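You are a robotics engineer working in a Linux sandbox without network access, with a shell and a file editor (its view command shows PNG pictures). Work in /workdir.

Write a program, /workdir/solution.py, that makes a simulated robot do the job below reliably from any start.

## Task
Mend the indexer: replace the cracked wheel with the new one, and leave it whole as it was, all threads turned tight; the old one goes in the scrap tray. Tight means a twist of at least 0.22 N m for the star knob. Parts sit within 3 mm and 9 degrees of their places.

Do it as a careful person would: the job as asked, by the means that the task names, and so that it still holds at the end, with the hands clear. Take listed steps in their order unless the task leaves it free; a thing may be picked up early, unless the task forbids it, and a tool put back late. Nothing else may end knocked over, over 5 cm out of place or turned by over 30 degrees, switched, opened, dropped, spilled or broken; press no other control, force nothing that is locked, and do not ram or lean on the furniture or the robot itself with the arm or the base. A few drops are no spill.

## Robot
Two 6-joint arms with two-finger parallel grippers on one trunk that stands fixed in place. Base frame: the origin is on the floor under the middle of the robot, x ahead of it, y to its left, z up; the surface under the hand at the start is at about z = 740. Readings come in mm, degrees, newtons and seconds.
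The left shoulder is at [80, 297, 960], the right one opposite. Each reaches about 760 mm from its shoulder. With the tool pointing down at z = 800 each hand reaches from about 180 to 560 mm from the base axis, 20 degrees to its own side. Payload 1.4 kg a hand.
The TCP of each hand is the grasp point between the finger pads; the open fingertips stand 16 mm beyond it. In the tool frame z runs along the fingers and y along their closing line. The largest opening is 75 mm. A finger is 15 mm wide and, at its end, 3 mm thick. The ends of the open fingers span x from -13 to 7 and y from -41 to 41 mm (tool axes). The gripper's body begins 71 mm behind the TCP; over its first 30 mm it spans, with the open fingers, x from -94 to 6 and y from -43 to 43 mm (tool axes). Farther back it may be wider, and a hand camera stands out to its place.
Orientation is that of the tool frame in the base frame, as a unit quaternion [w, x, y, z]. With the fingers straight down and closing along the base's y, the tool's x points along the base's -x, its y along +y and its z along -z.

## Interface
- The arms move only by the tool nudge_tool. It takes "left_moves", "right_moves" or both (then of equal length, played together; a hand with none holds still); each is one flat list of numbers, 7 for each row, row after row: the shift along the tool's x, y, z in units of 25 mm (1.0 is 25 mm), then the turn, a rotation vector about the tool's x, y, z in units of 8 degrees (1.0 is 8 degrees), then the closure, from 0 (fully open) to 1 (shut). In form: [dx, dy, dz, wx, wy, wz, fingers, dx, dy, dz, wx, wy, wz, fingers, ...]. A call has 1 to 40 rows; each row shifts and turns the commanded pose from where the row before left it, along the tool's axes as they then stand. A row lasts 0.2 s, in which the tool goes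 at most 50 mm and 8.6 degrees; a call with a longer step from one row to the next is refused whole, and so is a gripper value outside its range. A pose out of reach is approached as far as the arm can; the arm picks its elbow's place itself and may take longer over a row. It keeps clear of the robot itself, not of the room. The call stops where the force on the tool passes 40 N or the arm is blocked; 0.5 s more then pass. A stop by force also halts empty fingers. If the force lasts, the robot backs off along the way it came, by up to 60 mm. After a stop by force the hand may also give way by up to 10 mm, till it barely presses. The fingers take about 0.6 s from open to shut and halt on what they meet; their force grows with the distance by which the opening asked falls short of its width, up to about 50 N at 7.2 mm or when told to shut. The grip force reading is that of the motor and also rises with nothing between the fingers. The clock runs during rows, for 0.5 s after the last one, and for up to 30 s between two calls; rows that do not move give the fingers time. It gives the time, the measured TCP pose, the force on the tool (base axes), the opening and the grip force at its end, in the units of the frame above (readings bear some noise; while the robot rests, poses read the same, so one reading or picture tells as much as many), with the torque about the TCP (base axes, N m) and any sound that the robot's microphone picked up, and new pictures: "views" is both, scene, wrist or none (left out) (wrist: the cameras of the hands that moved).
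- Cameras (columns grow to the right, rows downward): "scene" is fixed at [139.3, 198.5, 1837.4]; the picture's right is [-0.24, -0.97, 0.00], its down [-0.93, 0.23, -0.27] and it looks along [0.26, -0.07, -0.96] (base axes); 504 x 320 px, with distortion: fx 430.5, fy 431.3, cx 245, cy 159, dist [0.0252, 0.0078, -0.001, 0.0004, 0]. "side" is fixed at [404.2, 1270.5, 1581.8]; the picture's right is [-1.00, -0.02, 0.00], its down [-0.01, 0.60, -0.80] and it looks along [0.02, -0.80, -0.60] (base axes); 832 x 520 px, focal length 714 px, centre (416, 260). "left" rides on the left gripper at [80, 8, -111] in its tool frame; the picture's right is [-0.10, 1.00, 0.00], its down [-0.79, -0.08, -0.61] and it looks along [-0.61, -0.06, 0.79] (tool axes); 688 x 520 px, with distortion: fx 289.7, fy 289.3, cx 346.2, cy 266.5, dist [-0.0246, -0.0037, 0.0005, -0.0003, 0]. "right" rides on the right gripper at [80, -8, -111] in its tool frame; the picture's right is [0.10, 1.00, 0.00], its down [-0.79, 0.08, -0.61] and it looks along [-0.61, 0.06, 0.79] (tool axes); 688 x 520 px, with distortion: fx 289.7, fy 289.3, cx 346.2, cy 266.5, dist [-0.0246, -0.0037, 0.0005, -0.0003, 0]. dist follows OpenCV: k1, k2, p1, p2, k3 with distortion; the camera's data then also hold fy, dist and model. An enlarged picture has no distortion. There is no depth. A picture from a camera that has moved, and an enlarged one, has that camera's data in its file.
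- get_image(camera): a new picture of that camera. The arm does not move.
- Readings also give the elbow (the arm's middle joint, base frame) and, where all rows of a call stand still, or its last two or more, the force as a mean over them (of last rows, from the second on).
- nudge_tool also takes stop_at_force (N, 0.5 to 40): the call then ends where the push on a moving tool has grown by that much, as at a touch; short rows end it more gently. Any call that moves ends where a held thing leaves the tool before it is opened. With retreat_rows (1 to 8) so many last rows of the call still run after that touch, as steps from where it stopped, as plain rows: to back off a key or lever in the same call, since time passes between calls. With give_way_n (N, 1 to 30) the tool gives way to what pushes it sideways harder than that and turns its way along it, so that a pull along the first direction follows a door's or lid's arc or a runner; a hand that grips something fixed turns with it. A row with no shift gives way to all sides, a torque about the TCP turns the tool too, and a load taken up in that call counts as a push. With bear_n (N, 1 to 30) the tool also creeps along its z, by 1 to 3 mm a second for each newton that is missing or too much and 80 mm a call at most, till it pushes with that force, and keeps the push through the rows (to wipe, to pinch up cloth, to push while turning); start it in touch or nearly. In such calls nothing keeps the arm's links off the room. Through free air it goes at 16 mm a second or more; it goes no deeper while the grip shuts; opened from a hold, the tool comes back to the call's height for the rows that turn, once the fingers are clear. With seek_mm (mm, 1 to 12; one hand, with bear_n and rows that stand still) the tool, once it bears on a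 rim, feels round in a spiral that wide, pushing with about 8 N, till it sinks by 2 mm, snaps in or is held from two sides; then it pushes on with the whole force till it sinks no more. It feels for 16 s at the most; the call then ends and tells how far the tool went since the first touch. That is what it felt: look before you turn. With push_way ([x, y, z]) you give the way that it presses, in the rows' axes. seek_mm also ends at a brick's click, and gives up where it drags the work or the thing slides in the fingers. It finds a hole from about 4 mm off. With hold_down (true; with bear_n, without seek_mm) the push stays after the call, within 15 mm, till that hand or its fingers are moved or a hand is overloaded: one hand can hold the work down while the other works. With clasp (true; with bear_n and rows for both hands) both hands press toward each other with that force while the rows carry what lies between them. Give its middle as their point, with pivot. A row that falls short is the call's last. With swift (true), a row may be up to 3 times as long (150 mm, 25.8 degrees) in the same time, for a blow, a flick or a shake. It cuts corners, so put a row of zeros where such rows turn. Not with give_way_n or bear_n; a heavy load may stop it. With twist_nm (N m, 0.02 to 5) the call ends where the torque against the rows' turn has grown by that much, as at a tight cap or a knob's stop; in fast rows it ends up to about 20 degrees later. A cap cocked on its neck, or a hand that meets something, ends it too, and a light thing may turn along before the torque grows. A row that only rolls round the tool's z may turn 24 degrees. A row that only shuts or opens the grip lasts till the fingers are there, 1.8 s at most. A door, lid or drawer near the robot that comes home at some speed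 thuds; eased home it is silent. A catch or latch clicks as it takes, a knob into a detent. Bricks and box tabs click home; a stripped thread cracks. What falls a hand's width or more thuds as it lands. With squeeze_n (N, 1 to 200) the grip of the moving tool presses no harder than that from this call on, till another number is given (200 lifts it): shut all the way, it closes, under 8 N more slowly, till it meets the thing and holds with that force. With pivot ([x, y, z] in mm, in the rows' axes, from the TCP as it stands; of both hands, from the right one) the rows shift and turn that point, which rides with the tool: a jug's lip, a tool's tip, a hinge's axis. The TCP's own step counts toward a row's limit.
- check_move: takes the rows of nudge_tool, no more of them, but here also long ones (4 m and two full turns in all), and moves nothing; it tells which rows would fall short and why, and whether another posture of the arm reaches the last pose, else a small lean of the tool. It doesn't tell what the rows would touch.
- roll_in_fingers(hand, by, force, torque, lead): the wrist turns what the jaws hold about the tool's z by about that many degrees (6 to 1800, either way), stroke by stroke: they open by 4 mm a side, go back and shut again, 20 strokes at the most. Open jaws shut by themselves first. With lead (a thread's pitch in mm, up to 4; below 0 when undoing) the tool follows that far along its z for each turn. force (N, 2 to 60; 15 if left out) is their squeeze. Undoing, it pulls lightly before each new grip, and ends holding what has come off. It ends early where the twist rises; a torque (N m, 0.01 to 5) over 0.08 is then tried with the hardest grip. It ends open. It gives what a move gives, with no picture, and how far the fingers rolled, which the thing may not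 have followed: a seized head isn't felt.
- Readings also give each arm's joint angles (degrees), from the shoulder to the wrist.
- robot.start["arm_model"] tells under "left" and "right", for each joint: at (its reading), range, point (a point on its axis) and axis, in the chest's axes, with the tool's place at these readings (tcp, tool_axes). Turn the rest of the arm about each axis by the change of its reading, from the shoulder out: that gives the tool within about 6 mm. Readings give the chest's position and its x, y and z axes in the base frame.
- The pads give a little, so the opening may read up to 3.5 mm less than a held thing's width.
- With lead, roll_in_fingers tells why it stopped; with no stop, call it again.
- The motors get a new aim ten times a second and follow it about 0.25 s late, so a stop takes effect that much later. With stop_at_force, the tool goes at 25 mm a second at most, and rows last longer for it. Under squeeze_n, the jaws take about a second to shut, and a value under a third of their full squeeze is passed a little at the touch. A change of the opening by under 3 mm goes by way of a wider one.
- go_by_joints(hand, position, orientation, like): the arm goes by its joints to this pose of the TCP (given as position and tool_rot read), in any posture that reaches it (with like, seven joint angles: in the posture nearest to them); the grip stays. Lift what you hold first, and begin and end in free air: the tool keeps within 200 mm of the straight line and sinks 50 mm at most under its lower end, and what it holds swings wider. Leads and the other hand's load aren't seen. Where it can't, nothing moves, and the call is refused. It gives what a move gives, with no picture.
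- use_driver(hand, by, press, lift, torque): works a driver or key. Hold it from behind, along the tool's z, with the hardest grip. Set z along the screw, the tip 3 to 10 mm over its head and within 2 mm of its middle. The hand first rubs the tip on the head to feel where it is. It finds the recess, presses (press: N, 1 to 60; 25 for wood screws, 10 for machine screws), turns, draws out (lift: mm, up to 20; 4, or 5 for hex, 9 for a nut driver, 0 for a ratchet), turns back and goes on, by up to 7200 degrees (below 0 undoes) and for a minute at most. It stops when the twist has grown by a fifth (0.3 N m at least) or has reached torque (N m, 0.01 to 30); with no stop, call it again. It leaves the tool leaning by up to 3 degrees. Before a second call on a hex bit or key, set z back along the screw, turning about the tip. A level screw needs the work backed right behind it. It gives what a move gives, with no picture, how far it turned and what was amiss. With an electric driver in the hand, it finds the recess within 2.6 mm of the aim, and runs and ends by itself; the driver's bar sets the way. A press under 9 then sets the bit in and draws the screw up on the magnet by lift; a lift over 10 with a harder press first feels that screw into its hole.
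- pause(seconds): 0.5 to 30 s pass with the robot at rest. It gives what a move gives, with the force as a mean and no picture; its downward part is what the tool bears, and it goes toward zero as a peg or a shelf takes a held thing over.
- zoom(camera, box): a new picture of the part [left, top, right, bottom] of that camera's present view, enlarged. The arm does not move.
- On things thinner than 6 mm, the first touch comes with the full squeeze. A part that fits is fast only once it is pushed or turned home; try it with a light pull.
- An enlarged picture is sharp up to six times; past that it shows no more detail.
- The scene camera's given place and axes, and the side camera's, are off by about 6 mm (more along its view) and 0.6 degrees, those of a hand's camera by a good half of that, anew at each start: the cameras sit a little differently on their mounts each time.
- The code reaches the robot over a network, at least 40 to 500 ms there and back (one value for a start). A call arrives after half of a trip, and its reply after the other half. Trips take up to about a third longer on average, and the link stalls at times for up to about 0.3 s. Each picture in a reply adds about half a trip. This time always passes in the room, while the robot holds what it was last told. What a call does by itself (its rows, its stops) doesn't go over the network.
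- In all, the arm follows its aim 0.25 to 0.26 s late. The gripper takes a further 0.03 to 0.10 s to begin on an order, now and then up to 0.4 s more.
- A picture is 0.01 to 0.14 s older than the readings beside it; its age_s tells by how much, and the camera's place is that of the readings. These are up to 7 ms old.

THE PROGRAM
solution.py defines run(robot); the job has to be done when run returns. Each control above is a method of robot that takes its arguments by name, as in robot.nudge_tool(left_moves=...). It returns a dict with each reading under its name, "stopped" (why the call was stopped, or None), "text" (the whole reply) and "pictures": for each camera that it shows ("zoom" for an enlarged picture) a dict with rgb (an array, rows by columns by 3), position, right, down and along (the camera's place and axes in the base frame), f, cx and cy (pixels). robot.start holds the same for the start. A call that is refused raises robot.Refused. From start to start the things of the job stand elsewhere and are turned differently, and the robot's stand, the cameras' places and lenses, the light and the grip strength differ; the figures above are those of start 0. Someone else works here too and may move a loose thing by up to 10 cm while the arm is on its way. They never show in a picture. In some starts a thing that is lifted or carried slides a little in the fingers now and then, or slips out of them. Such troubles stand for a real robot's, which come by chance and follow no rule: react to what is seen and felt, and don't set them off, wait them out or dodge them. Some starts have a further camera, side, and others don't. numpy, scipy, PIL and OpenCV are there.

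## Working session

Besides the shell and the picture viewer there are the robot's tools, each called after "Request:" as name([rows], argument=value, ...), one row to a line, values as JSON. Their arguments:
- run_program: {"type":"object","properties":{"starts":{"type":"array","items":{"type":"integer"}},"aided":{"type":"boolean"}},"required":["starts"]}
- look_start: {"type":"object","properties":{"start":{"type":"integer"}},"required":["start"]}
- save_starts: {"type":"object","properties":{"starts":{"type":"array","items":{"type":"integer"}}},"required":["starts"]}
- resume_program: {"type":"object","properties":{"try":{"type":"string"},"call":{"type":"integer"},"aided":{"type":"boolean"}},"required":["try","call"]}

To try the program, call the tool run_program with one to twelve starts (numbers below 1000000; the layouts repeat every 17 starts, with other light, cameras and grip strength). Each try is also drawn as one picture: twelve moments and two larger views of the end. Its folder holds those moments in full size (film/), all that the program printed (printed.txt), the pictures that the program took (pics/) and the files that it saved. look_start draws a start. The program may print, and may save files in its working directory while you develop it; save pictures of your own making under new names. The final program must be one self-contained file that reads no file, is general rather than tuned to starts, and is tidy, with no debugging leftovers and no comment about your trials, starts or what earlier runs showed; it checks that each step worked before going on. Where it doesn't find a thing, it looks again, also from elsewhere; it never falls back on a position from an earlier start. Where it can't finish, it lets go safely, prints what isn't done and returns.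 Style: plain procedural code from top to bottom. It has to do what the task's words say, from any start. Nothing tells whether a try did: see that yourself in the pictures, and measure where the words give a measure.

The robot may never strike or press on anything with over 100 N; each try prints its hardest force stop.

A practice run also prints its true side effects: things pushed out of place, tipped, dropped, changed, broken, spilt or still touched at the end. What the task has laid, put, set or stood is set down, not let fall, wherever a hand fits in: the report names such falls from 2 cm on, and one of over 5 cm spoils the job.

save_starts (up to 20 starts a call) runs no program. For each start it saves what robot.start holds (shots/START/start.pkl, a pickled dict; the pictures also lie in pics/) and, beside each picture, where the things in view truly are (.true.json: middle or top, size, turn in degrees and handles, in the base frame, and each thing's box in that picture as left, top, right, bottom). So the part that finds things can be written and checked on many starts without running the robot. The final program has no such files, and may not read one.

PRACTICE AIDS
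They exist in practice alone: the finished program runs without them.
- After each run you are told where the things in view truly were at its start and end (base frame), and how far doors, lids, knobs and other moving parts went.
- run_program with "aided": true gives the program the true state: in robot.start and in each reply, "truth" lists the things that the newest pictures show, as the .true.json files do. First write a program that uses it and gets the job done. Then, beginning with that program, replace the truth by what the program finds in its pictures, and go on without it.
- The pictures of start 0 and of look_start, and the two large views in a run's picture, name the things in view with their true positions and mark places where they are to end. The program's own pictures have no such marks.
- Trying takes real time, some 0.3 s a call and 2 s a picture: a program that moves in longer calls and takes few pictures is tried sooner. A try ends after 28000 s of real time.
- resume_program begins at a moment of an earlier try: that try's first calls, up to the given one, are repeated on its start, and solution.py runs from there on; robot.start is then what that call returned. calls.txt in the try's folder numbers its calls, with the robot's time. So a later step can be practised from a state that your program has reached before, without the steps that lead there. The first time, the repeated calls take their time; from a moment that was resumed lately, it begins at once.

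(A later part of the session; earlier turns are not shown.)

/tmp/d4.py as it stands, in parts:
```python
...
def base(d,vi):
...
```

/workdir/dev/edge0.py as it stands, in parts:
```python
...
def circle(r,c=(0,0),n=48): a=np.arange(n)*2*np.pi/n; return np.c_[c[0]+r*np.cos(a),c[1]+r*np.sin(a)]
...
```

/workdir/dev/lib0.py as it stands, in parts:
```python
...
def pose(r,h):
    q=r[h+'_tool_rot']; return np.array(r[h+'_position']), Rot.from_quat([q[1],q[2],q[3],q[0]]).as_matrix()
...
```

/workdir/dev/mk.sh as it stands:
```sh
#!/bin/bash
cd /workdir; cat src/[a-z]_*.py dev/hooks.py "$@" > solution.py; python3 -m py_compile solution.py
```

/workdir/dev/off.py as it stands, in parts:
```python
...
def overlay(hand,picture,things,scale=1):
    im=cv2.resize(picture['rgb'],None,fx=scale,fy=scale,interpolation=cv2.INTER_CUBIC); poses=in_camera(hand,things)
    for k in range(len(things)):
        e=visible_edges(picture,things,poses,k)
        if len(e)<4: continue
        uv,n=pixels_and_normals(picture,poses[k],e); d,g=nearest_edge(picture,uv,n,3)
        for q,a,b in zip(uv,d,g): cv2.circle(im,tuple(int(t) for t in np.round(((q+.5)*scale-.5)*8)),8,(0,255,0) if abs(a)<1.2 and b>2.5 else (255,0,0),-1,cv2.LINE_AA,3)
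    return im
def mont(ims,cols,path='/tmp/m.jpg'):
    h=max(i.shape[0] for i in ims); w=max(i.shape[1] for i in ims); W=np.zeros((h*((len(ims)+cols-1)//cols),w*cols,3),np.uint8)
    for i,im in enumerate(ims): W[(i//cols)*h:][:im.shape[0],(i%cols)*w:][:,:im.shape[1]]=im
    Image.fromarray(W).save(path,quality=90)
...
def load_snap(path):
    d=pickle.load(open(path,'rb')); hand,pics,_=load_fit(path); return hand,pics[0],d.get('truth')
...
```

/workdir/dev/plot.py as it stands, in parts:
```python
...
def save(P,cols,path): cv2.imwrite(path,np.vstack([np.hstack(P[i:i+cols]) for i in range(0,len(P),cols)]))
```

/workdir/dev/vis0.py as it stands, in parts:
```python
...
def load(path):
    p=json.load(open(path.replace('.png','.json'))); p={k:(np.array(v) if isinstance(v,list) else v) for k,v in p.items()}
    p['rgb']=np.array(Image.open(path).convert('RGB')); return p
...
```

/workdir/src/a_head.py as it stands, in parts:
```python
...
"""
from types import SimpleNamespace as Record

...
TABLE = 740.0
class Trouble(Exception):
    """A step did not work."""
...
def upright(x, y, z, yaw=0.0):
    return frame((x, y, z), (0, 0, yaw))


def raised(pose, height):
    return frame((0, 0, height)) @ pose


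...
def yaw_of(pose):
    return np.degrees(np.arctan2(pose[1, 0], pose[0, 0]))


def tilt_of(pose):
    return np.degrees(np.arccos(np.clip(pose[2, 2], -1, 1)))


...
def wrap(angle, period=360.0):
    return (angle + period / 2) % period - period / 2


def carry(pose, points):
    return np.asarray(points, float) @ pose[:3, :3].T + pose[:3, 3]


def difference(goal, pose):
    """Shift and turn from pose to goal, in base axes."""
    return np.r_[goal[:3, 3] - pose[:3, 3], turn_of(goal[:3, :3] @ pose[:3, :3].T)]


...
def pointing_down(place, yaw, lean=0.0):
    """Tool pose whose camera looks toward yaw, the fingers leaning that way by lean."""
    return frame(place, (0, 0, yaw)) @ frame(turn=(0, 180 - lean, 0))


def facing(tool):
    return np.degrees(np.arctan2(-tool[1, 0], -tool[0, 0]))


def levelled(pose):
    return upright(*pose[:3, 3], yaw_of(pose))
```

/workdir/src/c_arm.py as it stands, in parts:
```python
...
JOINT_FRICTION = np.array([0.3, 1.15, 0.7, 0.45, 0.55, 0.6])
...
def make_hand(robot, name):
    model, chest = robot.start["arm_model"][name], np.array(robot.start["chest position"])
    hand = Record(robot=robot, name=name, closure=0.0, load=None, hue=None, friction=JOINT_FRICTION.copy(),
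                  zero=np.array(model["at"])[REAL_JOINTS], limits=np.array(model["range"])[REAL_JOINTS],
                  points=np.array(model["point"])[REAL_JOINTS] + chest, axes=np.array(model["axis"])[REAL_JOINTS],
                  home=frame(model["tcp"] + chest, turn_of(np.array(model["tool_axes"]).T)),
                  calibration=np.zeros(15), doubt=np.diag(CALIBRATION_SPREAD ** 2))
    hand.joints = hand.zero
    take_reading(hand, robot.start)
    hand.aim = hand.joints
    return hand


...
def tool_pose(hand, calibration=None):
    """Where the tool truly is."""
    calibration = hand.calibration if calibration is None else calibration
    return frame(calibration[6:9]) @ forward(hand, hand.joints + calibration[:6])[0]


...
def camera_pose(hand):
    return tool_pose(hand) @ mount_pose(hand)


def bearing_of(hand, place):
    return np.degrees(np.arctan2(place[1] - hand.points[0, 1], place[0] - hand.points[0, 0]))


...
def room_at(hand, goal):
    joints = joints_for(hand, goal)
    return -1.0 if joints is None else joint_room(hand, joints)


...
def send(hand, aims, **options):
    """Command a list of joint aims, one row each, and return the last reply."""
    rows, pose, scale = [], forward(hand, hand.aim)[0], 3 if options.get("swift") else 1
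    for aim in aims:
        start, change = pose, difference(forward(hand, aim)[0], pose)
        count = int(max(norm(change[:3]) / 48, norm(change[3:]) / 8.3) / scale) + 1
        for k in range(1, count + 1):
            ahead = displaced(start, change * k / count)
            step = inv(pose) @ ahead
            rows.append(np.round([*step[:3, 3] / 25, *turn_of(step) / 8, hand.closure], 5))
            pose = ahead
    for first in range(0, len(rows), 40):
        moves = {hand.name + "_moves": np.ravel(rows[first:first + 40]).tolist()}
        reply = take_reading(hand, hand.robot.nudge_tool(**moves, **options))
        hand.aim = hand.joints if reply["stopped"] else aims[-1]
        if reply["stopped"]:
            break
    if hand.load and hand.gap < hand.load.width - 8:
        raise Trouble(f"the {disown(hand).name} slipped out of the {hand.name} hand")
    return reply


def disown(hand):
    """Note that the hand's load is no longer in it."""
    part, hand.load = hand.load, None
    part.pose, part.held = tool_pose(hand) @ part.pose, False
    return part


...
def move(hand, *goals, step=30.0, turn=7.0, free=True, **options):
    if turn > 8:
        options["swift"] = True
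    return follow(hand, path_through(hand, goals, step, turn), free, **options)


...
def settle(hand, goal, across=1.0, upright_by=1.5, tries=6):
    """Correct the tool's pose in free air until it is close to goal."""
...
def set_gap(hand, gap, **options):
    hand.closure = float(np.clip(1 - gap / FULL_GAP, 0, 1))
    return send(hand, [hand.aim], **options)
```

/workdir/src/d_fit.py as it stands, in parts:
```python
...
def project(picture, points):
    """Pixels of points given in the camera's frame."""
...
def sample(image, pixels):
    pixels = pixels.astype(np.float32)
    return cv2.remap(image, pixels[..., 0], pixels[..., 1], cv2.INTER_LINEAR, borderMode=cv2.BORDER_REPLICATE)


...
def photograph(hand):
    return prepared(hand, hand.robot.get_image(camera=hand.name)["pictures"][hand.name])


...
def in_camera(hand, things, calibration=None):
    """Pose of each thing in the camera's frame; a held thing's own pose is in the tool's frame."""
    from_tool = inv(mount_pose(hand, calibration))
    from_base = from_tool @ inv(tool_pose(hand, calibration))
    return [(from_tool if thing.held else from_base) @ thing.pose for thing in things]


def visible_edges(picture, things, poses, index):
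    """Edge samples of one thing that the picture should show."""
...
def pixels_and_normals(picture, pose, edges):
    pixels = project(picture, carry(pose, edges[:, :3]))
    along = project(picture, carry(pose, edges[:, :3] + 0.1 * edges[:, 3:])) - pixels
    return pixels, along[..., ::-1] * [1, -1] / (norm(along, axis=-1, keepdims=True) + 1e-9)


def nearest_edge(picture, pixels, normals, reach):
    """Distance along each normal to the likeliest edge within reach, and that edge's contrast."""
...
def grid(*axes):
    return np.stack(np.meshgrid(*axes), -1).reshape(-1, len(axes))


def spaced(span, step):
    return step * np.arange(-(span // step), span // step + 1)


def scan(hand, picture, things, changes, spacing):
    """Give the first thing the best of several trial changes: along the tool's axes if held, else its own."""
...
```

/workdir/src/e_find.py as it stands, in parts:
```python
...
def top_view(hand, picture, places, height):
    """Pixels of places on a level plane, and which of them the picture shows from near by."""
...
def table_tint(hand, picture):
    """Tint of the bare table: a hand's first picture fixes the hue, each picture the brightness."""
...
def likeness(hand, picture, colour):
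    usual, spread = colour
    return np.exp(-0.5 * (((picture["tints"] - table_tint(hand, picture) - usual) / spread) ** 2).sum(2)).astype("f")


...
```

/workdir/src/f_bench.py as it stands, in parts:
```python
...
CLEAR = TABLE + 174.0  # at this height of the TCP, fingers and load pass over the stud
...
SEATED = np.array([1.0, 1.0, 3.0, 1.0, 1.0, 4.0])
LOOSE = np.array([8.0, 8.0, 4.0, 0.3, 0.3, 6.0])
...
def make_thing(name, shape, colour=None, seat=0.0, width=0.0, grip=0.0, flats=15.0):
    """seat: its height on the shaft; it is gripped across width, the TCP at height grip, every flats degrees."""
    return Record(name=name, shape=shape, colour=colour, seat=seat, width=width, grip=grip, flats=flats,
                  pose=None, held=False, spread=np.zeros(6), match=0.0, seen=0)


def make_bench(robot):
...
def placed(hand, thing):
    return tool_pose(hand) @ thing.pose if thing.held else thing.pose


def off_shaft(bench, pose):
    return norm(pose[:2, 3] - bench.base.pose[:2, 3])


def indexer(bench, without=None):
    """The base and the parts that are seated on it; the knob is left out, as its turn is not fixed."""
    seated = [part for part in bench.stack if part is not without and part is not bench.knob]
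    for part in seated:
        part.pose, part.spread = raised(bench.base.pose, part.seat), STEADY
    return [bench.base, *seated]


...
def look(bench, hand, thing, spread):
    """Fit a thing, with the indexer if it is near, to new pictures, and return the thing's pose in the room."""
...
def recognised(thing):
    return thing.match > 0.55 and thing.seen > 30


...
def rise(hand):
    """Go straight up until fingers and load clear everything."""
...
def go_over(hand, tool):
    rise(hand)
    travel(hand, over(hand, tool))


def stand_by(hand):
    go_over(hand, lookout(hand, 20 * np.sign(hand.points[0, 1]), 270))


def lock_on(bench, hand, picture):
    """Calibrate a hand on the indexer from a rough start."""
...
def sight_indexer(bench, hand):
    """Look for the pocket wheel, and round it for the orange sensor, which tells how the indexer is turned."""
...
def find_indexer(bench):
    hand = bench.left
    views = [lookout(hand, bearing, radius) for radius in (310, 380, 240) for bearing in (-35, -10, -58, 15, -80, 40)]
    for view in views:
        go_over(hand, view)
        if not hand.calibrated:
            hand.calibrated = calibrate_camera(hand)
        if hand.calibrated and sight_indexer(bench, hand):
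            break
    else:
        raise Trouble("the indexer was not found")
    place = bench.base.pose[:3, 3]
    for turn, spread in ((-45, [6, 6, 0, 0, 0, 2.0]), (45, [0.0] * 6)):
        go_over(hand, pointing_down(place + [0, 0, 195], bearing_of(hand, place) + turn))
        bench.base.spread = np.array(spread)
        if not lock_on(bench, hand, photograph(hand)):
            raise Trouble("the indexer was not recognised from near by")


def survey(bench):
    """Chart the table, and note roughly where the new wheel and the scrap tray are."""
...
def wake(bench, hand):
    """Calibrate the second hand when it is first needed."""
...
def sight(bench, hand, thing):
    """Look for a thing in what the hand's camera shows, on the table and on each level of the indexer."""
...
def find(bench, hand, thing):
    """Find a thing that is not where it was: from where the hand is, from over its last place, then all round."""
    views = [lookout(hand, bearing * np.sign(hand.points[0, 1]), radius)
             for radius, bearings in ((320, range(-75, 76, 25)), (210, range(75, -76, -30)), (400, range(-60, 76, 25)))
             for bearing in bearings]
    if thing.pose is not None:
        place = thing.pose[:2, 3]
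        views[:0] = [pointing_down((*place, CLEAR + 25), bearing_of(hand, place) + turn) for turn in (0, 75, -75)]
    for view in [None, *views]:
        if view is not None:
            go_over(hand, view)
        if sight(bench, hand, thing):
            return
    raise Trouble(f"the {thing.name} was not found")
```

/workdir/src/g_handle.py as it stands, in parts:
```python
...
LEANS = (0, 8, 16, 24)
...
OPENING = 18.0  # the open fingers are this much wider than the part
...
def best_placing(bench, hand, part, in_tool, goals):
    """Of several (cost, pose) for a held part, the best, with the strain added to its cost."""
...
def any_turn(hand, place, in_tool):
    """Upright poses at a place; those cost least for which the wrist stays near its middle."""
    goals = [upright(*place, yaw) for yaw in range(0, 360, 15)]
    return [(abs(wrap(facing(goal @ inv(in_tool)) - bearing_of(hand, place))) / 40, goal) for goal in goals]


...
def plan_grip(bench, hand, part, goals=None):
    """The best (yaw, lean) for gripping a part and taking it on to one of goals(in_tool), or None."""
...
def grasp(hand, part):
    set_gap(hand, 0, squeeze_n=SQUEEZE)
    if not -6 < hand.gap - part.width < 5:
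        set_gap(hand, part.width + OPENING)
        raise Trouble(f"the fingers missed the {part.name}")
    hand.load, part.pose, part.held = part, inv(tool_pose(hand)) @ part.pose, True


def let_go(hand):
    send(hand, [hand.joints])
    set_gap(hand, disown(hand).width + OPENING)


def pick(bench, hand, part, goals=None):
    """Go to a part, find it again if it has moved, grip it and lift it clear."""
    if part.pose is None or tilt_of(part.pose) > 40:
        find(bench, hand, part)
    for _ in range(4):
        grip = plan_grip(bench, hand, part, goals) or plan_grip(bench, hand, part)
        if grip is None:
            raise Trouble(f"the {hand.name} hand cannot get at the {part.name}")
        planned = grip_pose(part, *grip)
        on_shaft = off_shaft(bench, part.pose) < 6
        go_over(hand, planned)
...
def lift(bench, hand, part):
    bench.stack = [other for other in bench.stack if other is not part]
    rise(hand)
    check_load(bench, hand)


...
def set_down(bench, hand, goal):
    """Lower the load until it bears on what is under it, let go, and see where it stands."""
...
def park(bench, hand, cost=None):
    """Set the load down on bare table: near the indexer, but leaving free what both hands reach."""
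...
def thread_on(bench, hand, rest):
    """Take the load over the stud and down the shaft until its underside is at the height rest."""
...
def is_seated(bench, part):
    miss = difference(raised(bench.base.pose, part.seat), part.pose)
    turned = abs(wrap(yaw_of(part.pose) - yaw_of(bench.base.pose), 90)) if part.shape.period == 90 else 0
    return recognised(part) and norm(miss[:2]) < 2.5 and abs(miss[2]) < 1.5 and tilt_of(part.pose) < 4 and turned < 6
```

View /tmp/m.jpg

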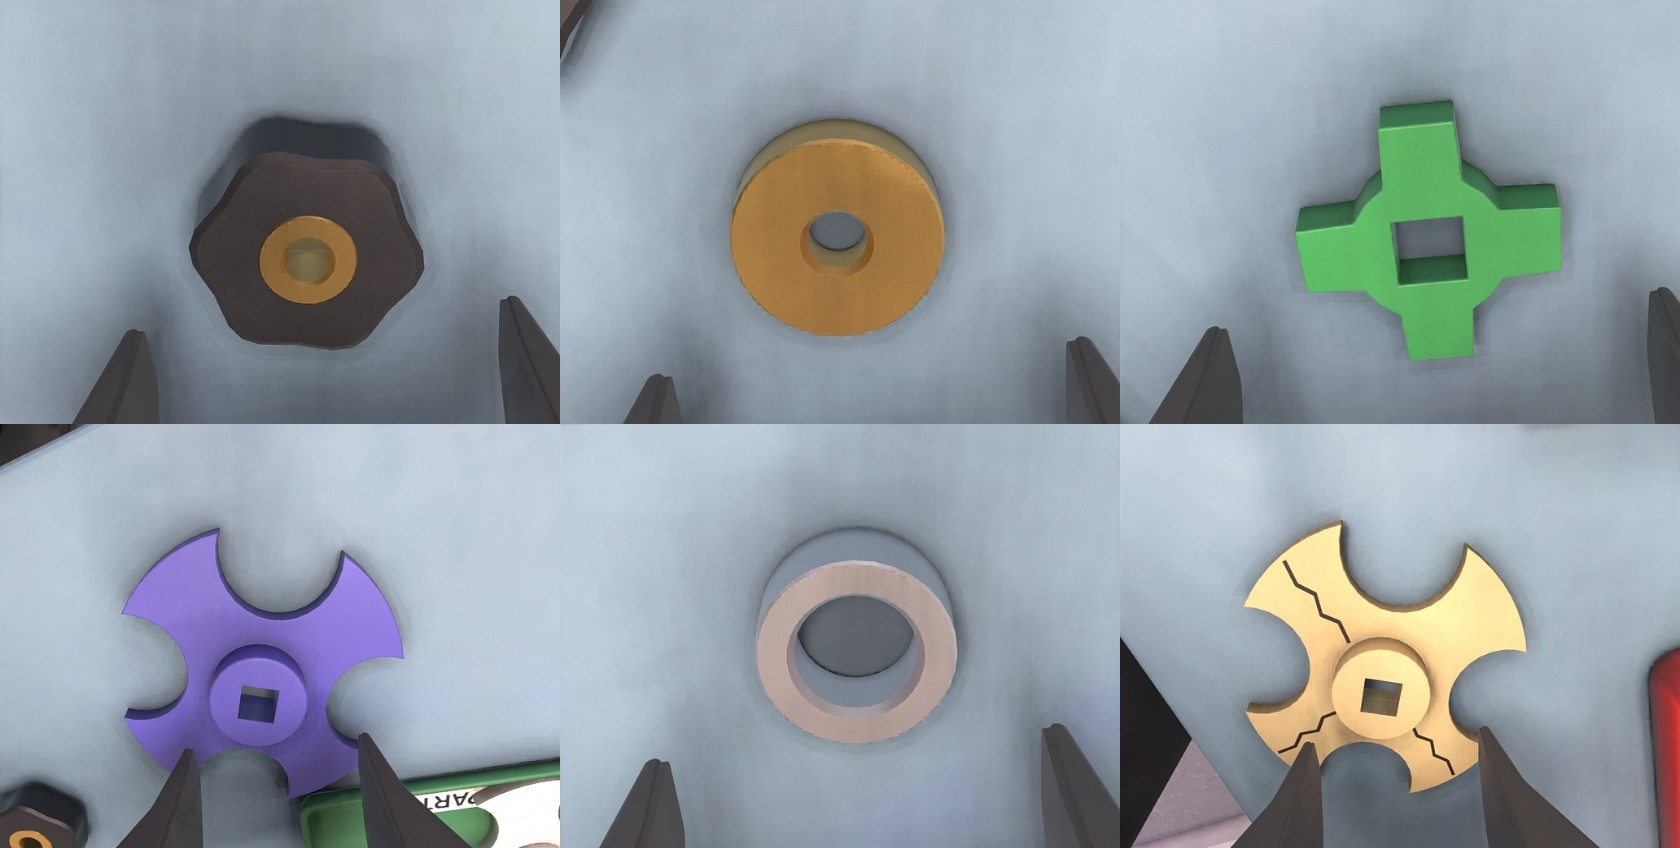

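```bash
cd /workdir && python3 - <<'E'
import pickle,numpy as np
s=pickle.load(open('shots/0/start.pkl','rb'))
print(s['arm_model']['left']['range'], s['arm_model']['left']['point'])
E
python3 - <<'E'
import re
p='/workdir/src/c_arm.py'; s=open(p).read()
s=s.replace('''    hand = Record(robot=robot, name=name, closure=0.0, load=None, hue=None, friction=JOINT_FRICTION.copy(),
''','''    hand = Record(robot=robot, name=name, closure=0.0, load=None, hue=None, calibrated=False, friction=JOINT_FRICTION,
''')
s=s.replace('''        raise Trouble(f"the {disown(hand).name} slipped out of the {hand.name} hand")
''','''        hand.load.lost = True
        raise Trouble(f"the {disown(hand).name} slipped out of the {hand.name} hand")
''')
open(p,'w').write(s)
p='/workdir/src/f_bench.py'; s=open(p).read()
s=s.replace("pose=None, held=False, spread=np.zeros(6), match=0.0, seen=0)","pose=None, held=False, lost=False, spread=np.zeros(6), match=0.0, seen=0)")
s=s.replace('''        if sight(bench, hand, thing):
            return
''','''        if sight(bench, hand, thing):
            thing.lost = False
            return
''')
s=s.replace('''            raise Trouble("the indexer was not recognised from near by")
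''','''            raise Trouble("the indexer was not recognised from near by")
    bench.knob.pose = raised(bench.base.pose, bench.knob.seat)
''')
open(p,'w').write(s)
p='/workdir/src/g_handle.py'; s=open(p).read()
s=s.replace("    if part.pose is None or tilt_of(part.pose) > 40:","    if part.pose is None or part.lost:")
open(p,'w').write(s)
E
cat > src/h_job.py <<'E'
# ---------------------------------------------------------------- the knob

PITCH = 1.25
THREAD = 8.0  # the knob rests on the start of the thread this far over its seat
TWIST = 0.45  # N m, with a margin over the 0.22 asked for
UNDO, DO_UP = 1, -1


def knob_height(bench, hand):
    return placed(hand, bench.knob)[2, 3] - TABLE - bench.knob.seat


def on_knob(bench, height, yaw, lean):
    """Tool pose that holds the knob at a height over its seat."""
    place = bench.base.pose[:3, 3] + [0, 0, bench.knob.seat + height + bench.knob.grip + lean / 16]
    return pointing_down(place, yaw, lean)


def wrist_range(bench, hand, lean):
    """The widest run of directions that the tool can face on the knob."""
    runs, run = [(0, 0)], []
    for yaw in bearing_of(hand, bench.base.pose[:2, 3]) + spaced(128, 8):
        run = [*run, yaw] if room_at(hand, on_knob(bench, THREAD + 8, yaw, lean)) > 2.5 else []
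        runs += [(run[0], run[-1])] if run else []
    return max(runs, key=np.ptp)


def swing(bench, hand, yaw, lean, height, rate, **options):
    """Turn the tool about the shaft until it faces yaw; a gripped knob is followed along its thread."""
    bearing = bearing_of(hand, bench.base.pose[:2, 3])
    start = bearing + wrap(facing(tool_pose(hand)) - bearing)
    lead = PITCH / 360 if hand.load else 0
    goals = [on_knob(bench, height + lead * (at - start), at, lean) for at in np.linspace(start, yaw, 9)[1:]]
    return move(hand, *goals, turn=rate, free=hand.load is None, **options)


def grip_knob(bench, hand, start, lean, way):
    """Bring the open hand round to near the direction start, and grip the knob across two hollows."""
    knob = bench.knob
    if off_shaft(bench, tool_pose(hand)) > 10 or tool_pose(hand)[2, 3] > CLEAR - 15:
        go_over(hand, on_knob(bench, 0, start + 30 * way, lean))
        set_gap(hand, knob.width + OPENING)
        scan(hand, photograph(hand), [knob], grid([0], [0], np.arange(-8, 9, 2), [0], [0], spaced(30, 5)), 1.5)
        look(bench, hand, knob, SEATED * [1, 1, 1, 1, 1, 4])
        move(hand, on_knob(bench, knob_height(bench, hand), start + 30 * way, lean), step=8)
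    for attempt in range(3):
        yaw = start + way * ((way * (yaw_of(knob.pose) - start) + 6) % 60 - 6)
        if attempt and abs(wrap(facing(tool_pose(hand)) - yaw_of(knob.pose), 60)) < 6:
            break
        swing(bench, hand, yaw, lean, knob_height(bench, hand), 20)
        knob.pose = upright(*bench.base.pose[:2, 3], knob.pose[2, 3], yaw_of(knob.pose))
        look(bench, hand, knob, SEATED * [1, 1, 1, 1, 1, 2])
        if not recognised(knob):
            raise Trouble("the knob is not seen between the fingers")
    height = knob_height(bench, hand)
    settle(hand, on_knob(bench, height, facing(tool_pose(hand)), lean), 2.5, 2.0, 2)
    grasp(hand, knob)
    return height


def stroke_plan(bench, hand, way):
    """The lean of the tool, and the directions that it faces at the start and the end of a stroke."""
    lean = max(LEANS, key=lambda lean: min(np.ptp(wrist_range(bench, hand, lean)), 240) - 6 * lean)
    return (lean, *wrist_range(bench, hand, lean)[::way])


def unscrew(bench, hand):
    """Turn the knob, stroke by stroke, until a light pull takes it off."""
    lean, start, end = stroke_plan(bench, hand, UNDO)
    for _ in range(30):
        height = grip_knob(bench, hand, start, lean, UNDO)
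        swing(bench, hand, end, lean, height + 0.5, 18)
        if height > THREAD - 2.2:
            before = tool_pose(hand)
            move(hand, raised(before, 8), step=5, free=False)
            if tool_pose(hand)[2, 3] - before[2, 3] > 3:
                return lift(bench, hand, bench.knob)
        let_go(hand)
    raise Trouble("the knob does not come off")


def start_thread(bench, hand):
    """Set the knob on the stud, turn it back a little and then forward, so that the thread takes."""
    knob = bench.knob
    thread_on(bench, hand, knob.seat + THREAD)
    lean = 180 - tilt_of(knob.pose)
    end, start = wrist_range(bench, hand, lean)
    swing(bench, hand, start, lean, THREAD - 1.5, 12)
    swing(bench, hand, end, lean, THREAD - 3, 12)
    let_go(hand)


def tighten(bench):
    """Turn the knob down, stroke by stroke, until it resists on its seat."""
    hand = bench.left
    lean, start, end = stroke_plan(bench, hand, DO_UP)
    for _ in range(30):
        height = grip_knob(bench, hand, start, lean, DO_UP)
        reply = swing(bench, hand, end, lean, height - 1.5, 4 if height < 2 else 14, twist_nm=TWIST)
        let_go(hand)
        if reply["stopped"] and height < 2:
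            return rise(hand)
    raise Trouble("the knob does not get tight")


# ---------------------------------------------------------------- the job

def take_over(bench, hand):
    """Clear the way for a hand."""
    stand_by(bench.left if hand is bench.right else bench.right)
    wake(bench, hand)


def take_off(bench, part):
    hand = bench.left
    if part.lost:
        find(bench, hand, part)
    if not part.held and part is bench.knob and off_shaft(bench, part.pose) < 3:
        unscrew(bench, hand)
    elif not part.held:
        pick(bench, hand, part)
    park(bench, hand)


def places_in_tray(bench, hand, in_tool):
    spots = carry(levelled(bench.tray.pose), grid(spaced(14, 14), spaced(14, 14), [0]))
    return [(cost + norm(spot - spots[4]) / 5, goal)
            for spot in spots for cost, goal in any_turn(hand, (*spot[:2], TABLE + 4), in_tool)[::2]]


def lay_in_tray(bench, hand):
    wheel, tray = hand.load, bench.tray
    for attempt in range(4):
        goal = best_placing(bench, hand, wheel, wheel.pose, places_in_tray(bench, hand, wheel.pose))[1]
        if goal is None:
            park(bench, hand)
            raise Trouble(f"the {hand.name} hand does not reach into the scrap tray")
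        if attempt and recognised(tray) and norm(difference(goal, placed(hand, wheel))[:2]) < 25:
            return set_down(bench, hand, goal)
        go_over(hand, goal @ inv(wheel.pose))
        look(bench, hand, tray, LOOSE)
        if not recognised(tray):
            find(bench, hand, tray)
    raise Trouble("the scrap tray does not stay in one place")


def scrap(bench):
    """Take the cracked wheel to the scrap tray with a hand that reaches both, else by way of the table."""
    wheel, tray, left, right = bench.cracked, bench.tray, bench.left, bench.right
    if tray.pose is None:
        take_over(bench, right)
        find(bench, right, tray)
    able = [hand for hand in (left, right) if hand.load] or [
        hand for hand in (left, right) if plan_grip(bench, hand, wheel, partial(places_in_tray, bench, hand))]
    hand = able[0] if able else right
    if not able:
        take_over(bench, left)
        pick(bench, left, wheel)
        park(bench, left, 3 * np.maximum(norm(CELLS - right.points[0, :2], axis=-1), 420))
    if not hand.load:
        take_over(bench, hand)
        pick(bench, hand, wheel, partial(places_in_tray, bench, hand))
    lay_in_tray(bench, hand)
    if abs(carry(inv(tray.pose), wheel.pose[:3, 3])[:2]).max() > 45 or wheel.pose[2, 3] > TABLE + 12:
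        raise Trouble("the cracked wheel does not lie in the scrap tray")
    take_over(bench, left)


def put_on(bench, part):
    hand = bench.left
    if part.lost:
        find(bench, hand, part)
    if part.held or part.pose is None or not is_seated(bench, part):
        if not part.held:
            pick(bench, hand, part, partial(seatings, bench, hand, part))
        if part is bench.knob:
            start_thread(bench, hand)
        else:
            thread_on(bench, hand, part.seat)
            let_go(hand)
            move(hand, raised(tool_pose(hand), 20), step=8)
            look(bench, hand, part, SEATED)
            if not is_seated(bench, part):
                raise Trouble(f"the {part.name} is not on its seat")
    bench.stack.append(part)


def get_ready(bench):
    stand_by(bench.right)
    find_indexer(bench)
    survey(bench)


def recover(bench):
    """After trouble: free the fingers, take both hands up, and put down a load that is held badly."""
    for hand in (bench.left, bench.right):
        if hand.load is bench.knob and off_shaft(bench, placed(hand, bench.knob)) < 8 and knob_height(bench, hand) < 9:
            let_go(hand)
        if not hand.load and hand.gap < 20:
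            set_gap(hand, 50)
        rise(hand)
        if hand.load:
            park(bench, hand)


def plan_job(bench):
    return [("finding the indexer", get_ready),
            *[(f"taking off the {part.name}", partial(take_off, part=part)) for part in bench.kept[::-1]],
            ("scrapping the cracked wheel", scrap),
            *[(f"putting on the {part.name}", partial(put_on, part=part)) for part in [bench.new, *bench.kept]],
            ("tightening the knob", tighten)]


def keep_trying(bench, step):
    for attempt in range(6):
        try:
            if attempt:
                recover(bench)
            step(bench)
            return True
        except (Trouble, bench.left.robot.Refused) as trouble:
            print("Trouble:", trouble)
    return False


def run(robot):
    bench = make_bench(robot)
    steps = plan_job(bench)
    while steps and keep_trying(bench, steps[0][1]):
        del steps[0]
    keep_trying(bench, recover)
    print("Not done: " + ", ".join(name for name, _ in steps) if steps else "The indexer is mended.")
E
sed -i 's/^from types import SimpleNamespace as Record/from functools import partial\nfrom types import SimpleNamespace as Record/' src/a_head.py
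cat > dev/hooks.py <<'E'
# ======== development hooks
import pickle, time as _time, sys as _sys, traceback as _tb, io as _io
from PIL import Image as _Image
np.set_printoptions(precision=2,suppress=True,linewidth=220)
_fit=fit; _N=[0]; _R=[None]; KEEP_PKL=True
def log(*a):
    with open('log.txt','a') as f: print(*a,file=f)
def _overlay(hand,picture,things):
    im=picture['rgb'].copy(); poses=in_camera(hand,things)
    for k in range(len(things)):
        e=visible_edges(picture,things,poses,k)
        if len(e)<4: continue
        uv,n=pixels_and_normals(picture,poses[k],e); d,g=nearest_edge(picture,uv,n,3)
        for q,a,b in zip(uv,d,g): cv2.circle(im,tuple(int(t) for t in np.round(q*8)),8,(0,255,0) if abs(a)<1.2 and b>2.5 else (255,0,0),-1,cv2.LINE_AA,3)
    cs,_=cv2.findContours(picture['covered'],cv2.RETR_LIST,cv2.CHAIN_APPROX_SIMPLE); cv2.drawContours(im,cs,-1,(255,255,0),1)
    return im
def _who():
    f=_sys._getframe(2); out=[]
    while f and len(out)<4:
        n=f.f_code.co_name
        if n in('keep_trying','run'): break
        if n not in('send','follow','g','<listcomp>','wrapped'): out.append(n)
        f=f.f_back
    return '<'.join(out)
def fit(hand,pictures,things,*a,**k):
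    pre=[t.pose for t in things]; cal0=hand.calibration.copy(); d0=hand.doubt; T0=tool_pose(hand)
    _fit(hand,pictures,things,*a,**k); _N[0]+=1; t0=things[0]
    log(f'  fit{_N[0]} {_who()} dT',difference(tool_pose(hand),T0),' '.join(f'{getattr(t,"name","fingers")[:5]}:{t.match:.2f}/{t.seen}' for t in things if t.seen or t is t0),p6(placed(hand,t0)),*(['in',t0.pose[:3,3]] if t0.held else []))
    _Image.fromarray(np.hstack([cv2.resize(_overlay(hand,p,things),(688,520)) for p in pictures])).save(f'fit{_N[0]:03d}.jpg',quality=80)
    if KEEP_PKL: pickle.dump(dict(hand={k:v for k,v in vars(hand).items() if k not in('robot','reply','load')},cal0=cal0,doubt0=d0,reading={k:v for k,v in hand.reply.items() if k!='pictures'},
        pictures=[{**{k:v for k,v in p.items() if k not in('tones','covered','rgb','tints')},'png':cv2.imencode('.jpg',p['rgb'],[1,97,cv2.IMWRITE_JPEG_SAMPLING_FACTOR,cv2.IMWRITE_JPEG_SAMPLING_FACTOR_444])[1]} for p in pictures],
        things=[dict(name=getattr(t,'name','fingers'),pre=p,pose=t.pose,held=t.held,spread=t.spread,match=t.match) for t,p in zip(things,pre)]),open(f'fit{_N[0]:03d}.pkl','wb'))
def p6(T): return np.r_[T[:3,3],yaw_of(T),tilt_of(T)]
def truth(r): return {t['name']:t for t in r['truth'] if 'centre' in t}
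def tpose(t): return upright(t['centre'][0],t['centre'][1],t['foot_top_z'][0],t['yaw'])
def extra(r): return [l for l in r['text'].split('\n') if l.strip() and not l.startswith(('left_','right_','chest','time_s','left joints','right joints'))]
_send=send
def send(hand,aims,**o):
    try: return _send(hand,aims,**o)
    finally:
        r=hand.reply;h=hand.name;T=tool_pose(hand)
        log(f'c{hand.robot.n} t={r["time_s"]} {h[0]} {_who()}',T[:3,3].round(1),f'yaw {facing(T):.0f} lean {180-tilt_of(T):.1f} F',r[h+'_ft_force'],'Tz',r[h+'_ft_torque'][2],'gap',hand.gap,r['stopped'] or '',*[x for x in extra(r) if not r['stopped'] or r['stopped'] not in x])
_sightings=sightings
def sightings(hand,picture,thing,level,near,span):
    f=_sightings(hand,picture,thing,level,near,span); log('  sightings',thing.name,level,*[f'{s:.2f}@{p[:2,3].round()}' for s,p in f]); return f
class Counted:
    def __init__(s,robot,n=0): s._r=robot; s.n=n; s.start=robot.start; s.Refused=robot.Refused
    def __getattr__(s,k):
        f=getattr(s._r,k)
        def g(**kw):
            s.n+=1; return f(**kw)
        return g
_CONST=['BASE','WHEEL','SPACER','CAM','WASHER','KNOB','TRAY','PURPLE','RED','GREEN','BRASS','TAN','WHITE','GREY','BLACK']
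class _P(pickle.Pickler):
    def persistent_id(s,o):
        if isinstance(o,Counted): return 'robot'
        for c in _CONST:
            if o is globals()[c]: return c
def save_state(bench,k):
    R=bench.left.robot
    with open(f'state{k}.pkl','wb') as f: _P(f).dump((R.n,_N[0],R.start,bench))
    log('STATE',k,'call',R.n)
def load_state(robot,path):
    R=Counted(robot)
    class U(pickle.Unpickler):
        def persistent_load(s,i): return R if i=='robot' else globals()[i]
    R.n,_N[0],R.start,bench=U(open(path,'rb')).load(); return bench
def snap(tag,hand,picture,**more):
    pickle.dump(dict(hand={k:v for k,v in vars(hand).items() if k not in('robot','reply','load')},reading={k:v for k,v in hand.reply.items() if k!='pictures'},things=[],
        pictures=[{**{k:v for k,v in picture.items() if k not in('tones','covered','rgb','tints')},'png':cv2.imencode('.png',picture['rgb'])[1]}],**more),open(f'{tag}.pkl','wb'))
_Tinit=Trouble.__init__
def _ti(s,*a): log('TROUBLE',*a); Exception.__init__(s,*a)
Trouble.__init__=_ti
def dev_run(bench,first=0,last=99):
    steps=plan_job(bench)
    for k,(name,step) in enumerate(steps):
        if k<first: continue
        save_state(bench,k)
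        if k>last: print('stopped before',name); return
        log('=====',name,'cpu',round(_time.process_time()))
        if not keep_trying(bench,step): print('FAILED',name); break
    else: print('done',bench.left.reply['time_s'])
    save_state(bench,'end'); keep_trying(bench,recover)
E
cat > dev/full.py <<'E'
def run(robot): dev_run(make_bench(Counted(robot)))
E
dev/mk.sh dev/full.py && wc -l src/*; df -h /workdir | tail -1; du -sh runs
```

```text
[[-148.0, 173.0], [-88.0, 118.0], [0.0, 0.0], [2.0, 175.0], [-88.0, 88.0], [2.0, 178.0], [-118.0, 118.0]] [[60.0, 300.0, -40.9], [79.8, 296.9, 0.0], [79.8, 296.9, 0.0], [96.0, 294.4, 263.5], [344.0, 256.3, 288.7], [383.3, 250.3, 214.8], [344.3, 255.8, 179.4]]
   86 src/a_head.py
   91 src/b_shapes.py
  211 src/c_arm.py
  240 src/d_fit.py
   81 src/e_find.py
  242 src/f_bench.py
  256 src/g_handle.py
  232 src/h_job.py
 1439 total
/dev/vda        252G  1.8G   80G   3% /
382M	runs
```

```bash
cd /workdir && sed -i 's/spaced(128, 8)/spaced(112, 8)/' src/h_job.py && cat > /tmp/t1.py <<'E'
exec(open('/workdir/dev/off.py').read())
import time
st=pickle.load(open('/workdir/shots/0/start.pkl','rb'))
for d in sorted(glob.glob('/workdir/runs/01[12]_*')):
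    t0=time.time()
    bench=make_bench(Record(start=st))
    hand,pic,T=load_snap(d+'/sv0.pkl'); hand.load=None
    photograph=lambda h:pic
    ok=sight_indexer(bench,hand)
    B=tpose(T['indexer base'])
    out=f'{d[-7:]} {ok} '
    if ok:
        out+=f'{difference(bench.base.pose,B)} m {bench.base.match:.2f}/{bench.base.seen} '
        h2,p2,_=load_snap(d+'/hover.pkl'); h2.calibration=hand.calibration.copy(); h2.doubt=hand.doubt+np.diag(np.r_[np.full(6,.23),np.full(3,.95),np.zeros(6)]**2)
        bench.base.spread=np.array([6,6,0,0,0,2.])
        ok2=lock_on(bench,h2,p2); out+=f'| {ok2} {difference(bench.base.pose,B)} m {bench.base.match:.2f}/{bench.base.seen}'
    print(out,round(time.time()-t0,1))
E
python3 /tmp/t1.py
```

```text
start17 False  1.5
start18 False  4.0
start19 True [-0.58 -7.79  0.    0.    0.    0.65] m 0.77/100 | True [ 0.41 -8.28  0.    0.    0.    0.64] m 0.76/115 6.5
start20 True [  0.59 -31.22   0.     0.     0.     0.4 ] m 0.65/79 | False [  0.36 -33.31   0.     0.     0.     0.52] m 0.47/62 6.4
start21 True [ 1.8  -6.29  0.    0.    0.    2.84] m 0.84/102 | True [ 2.33 -6.28  0.    0.    0.    2.85] m 0.88/126 6.4
start22 False  3.5
start23 True [-3.68 -1.67  0.    0.    0.    2.83] m 0.93/114 | True [-3.5  -1.6   0.    0.    0.    2.56] m 0.90/128 5.1
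start24 True [ 12.86 -24.18   0.     0.     0.     0.87] m 0.65/82 | False [ 13.15 -27.22   0.     0.     0.     1.3 ] m 0.37/54 4.9
start25 True [  1.87 -23.74   0.     0.     0.    -3.82] m 0.71/67 | True [  3.95 -26.88   0.     0.     0.    -4.02] m 0.67/88 4.9
start26 True [ 3.24 -3.1   0.    0.    0.    5.1 ] m 0.90/125 | True [ 3.2  -3.2   0.    0.    0.    4.95] m 0.85/111 5.6
start27 False  1.8
start28 False  1.4
start29 True [  5.17 -19.55   0.     0.     0.    -3.19] m 0.82/105 | False [  5.27 -19.93   0.     0.     0.    -2.85] m 0.51/58 5.0
start30 True [-4.09 -0.88  0.    0.    0.    2.74] m 0.77/105 | True [-4.97 -1.36  0.    0.    0.    2.83] m 0.82/119 4.9
start31 False  1.6
start32 True [  7.04 -17.4    0.     0.     0.    -0.71] m 0.73/90 | False [  9.58 -20.61   0.     0.     0.    -0.92] m 0.54/79 4.7
start33 True [-5.32  6.79  0.    0.    0.   -3.94] m 0.80/102 | True [-5.77  7.53  0.    0.    0.   -3.84] m 0.78/98 4.5
```

```bash
cd /workdir && cat > /tmp/t1.py <<'E'
exec(open('/workdir/dev/off.py').read())
st=pickle.load(open('/workdir/shots/0/start.pkl','rb'))
ims=[]
for n in (17,18,22,27,28,31,20,24,29):
    d=glob.glob(f'/workdir/runs/01[12]_start{n}')[0]
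    bench=make_bench(Record(start=st))
    hand,pic,T=load_snap(d+'/sv0.pkl'); hand.load=None
    photograph=lambda h:pic
    wheel=bench.kept[1]; orange=likeness(hand,pic,ORANGE); B=tpose(T['indexer base'])
    for score, pose in sightings(hand, pic, wheel, TABLE + wheel.seat, tool_pose(hand)[:2, 3], 330)[:1]:
        turned = [raised(pose, -wheel.seat) @ upright(0, 0, 0, 90 * k) for k in range(4)]
        patches = [carry(base, grid(spaced(18, 2), 66 + spaced(14, 2), [110]))[None, :, :2] for base in turned]
        shares = [sample(orange, top_view(hand, pic, patch, TABLE + 110)[0]).mean() for patch in patches]
        px=project(pic,carry(inv(camera_pose(hand)),carry(turned[np.argmin([abs(wrap(yaw_of(t)-yaw_of(B))) for t in turned])],[[0,66,110]])))
        print(n,score,difference(pose,B),np.array(shares),sample(pic['tints'],px[None])[0,0]-table_tint(hand,pic))
    ok=sight_indexer(bench,hand)
    if bench.base.pose is not None: print('   ',ok,bench.base.match,bench.base.seen); ims.append(overlay(hand,pic,indexer(bench)))
    else: ims.append(pic['rgb'])
mont(ims,3)
E
python3 /tmp/t1.py
```

```text
17 0.7379262447357178 [  -0.95  -12.96   81.     -0.     -0.   -178.  ] [0.02 0.01 0.01 0.  ] [ 0.16 -0.06 -0.93]
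18 0.448308527469635 [-6.92 12.16 81.    0.    0.   91.  ] [0.01 0.01 0.   0.19] [ 1.08 -1.19 -0.76]
    False 0.6 81
22 0.5155766010284424 [ -8.8  -12.15  81.     0.     0.    92.  ] [0.   0.01 0.01 0.25] [ 0.97 -0.93 -0.32]
    False 0.4661016949152542 55
27 0.4899623990058899 [  4.73  -6.81  81.     0.     0.   179.  ] [0.02 0.01 0.01 0.  ] [ 0.38 -0.04 -1.34]
28 0.763225793838501 [ -2.75 -12.74  81.     0.     0.    90.  ] [0.01 0.02 0.   0.  ] [ 0.14 -0.04 -1.18]
31 0.4662137031555176 [  2.94 -12.03  81.     0.     0.    89.  ] [0.01 0.01 0.   0.  ] [ 0.15 -0.04 -1.02]
20 0.3551535904407501 [  -0.    -27.56   81.     -0.     -0.   -179.  ] [0.03 0.01 0.32 0.  ] [ 1.08 -1.09 -1.07]
    True 0.6528925619834711 79
24 0.5335363149642944 [  6.75 -19.24  81.     0.     0.    91.  ] [0.   0.01 0.   0.26] [ 0.76 -0.69 -0.31]
    True 0.6456692913385826 82
29 0.4412981867790222 [  4.24 -18.98  81.     0.     0.    87.  ] [0.02 0.01 0.   0.27] [ 1.06 -1.28 -0.5 ]
    True 0.8203125 105
```

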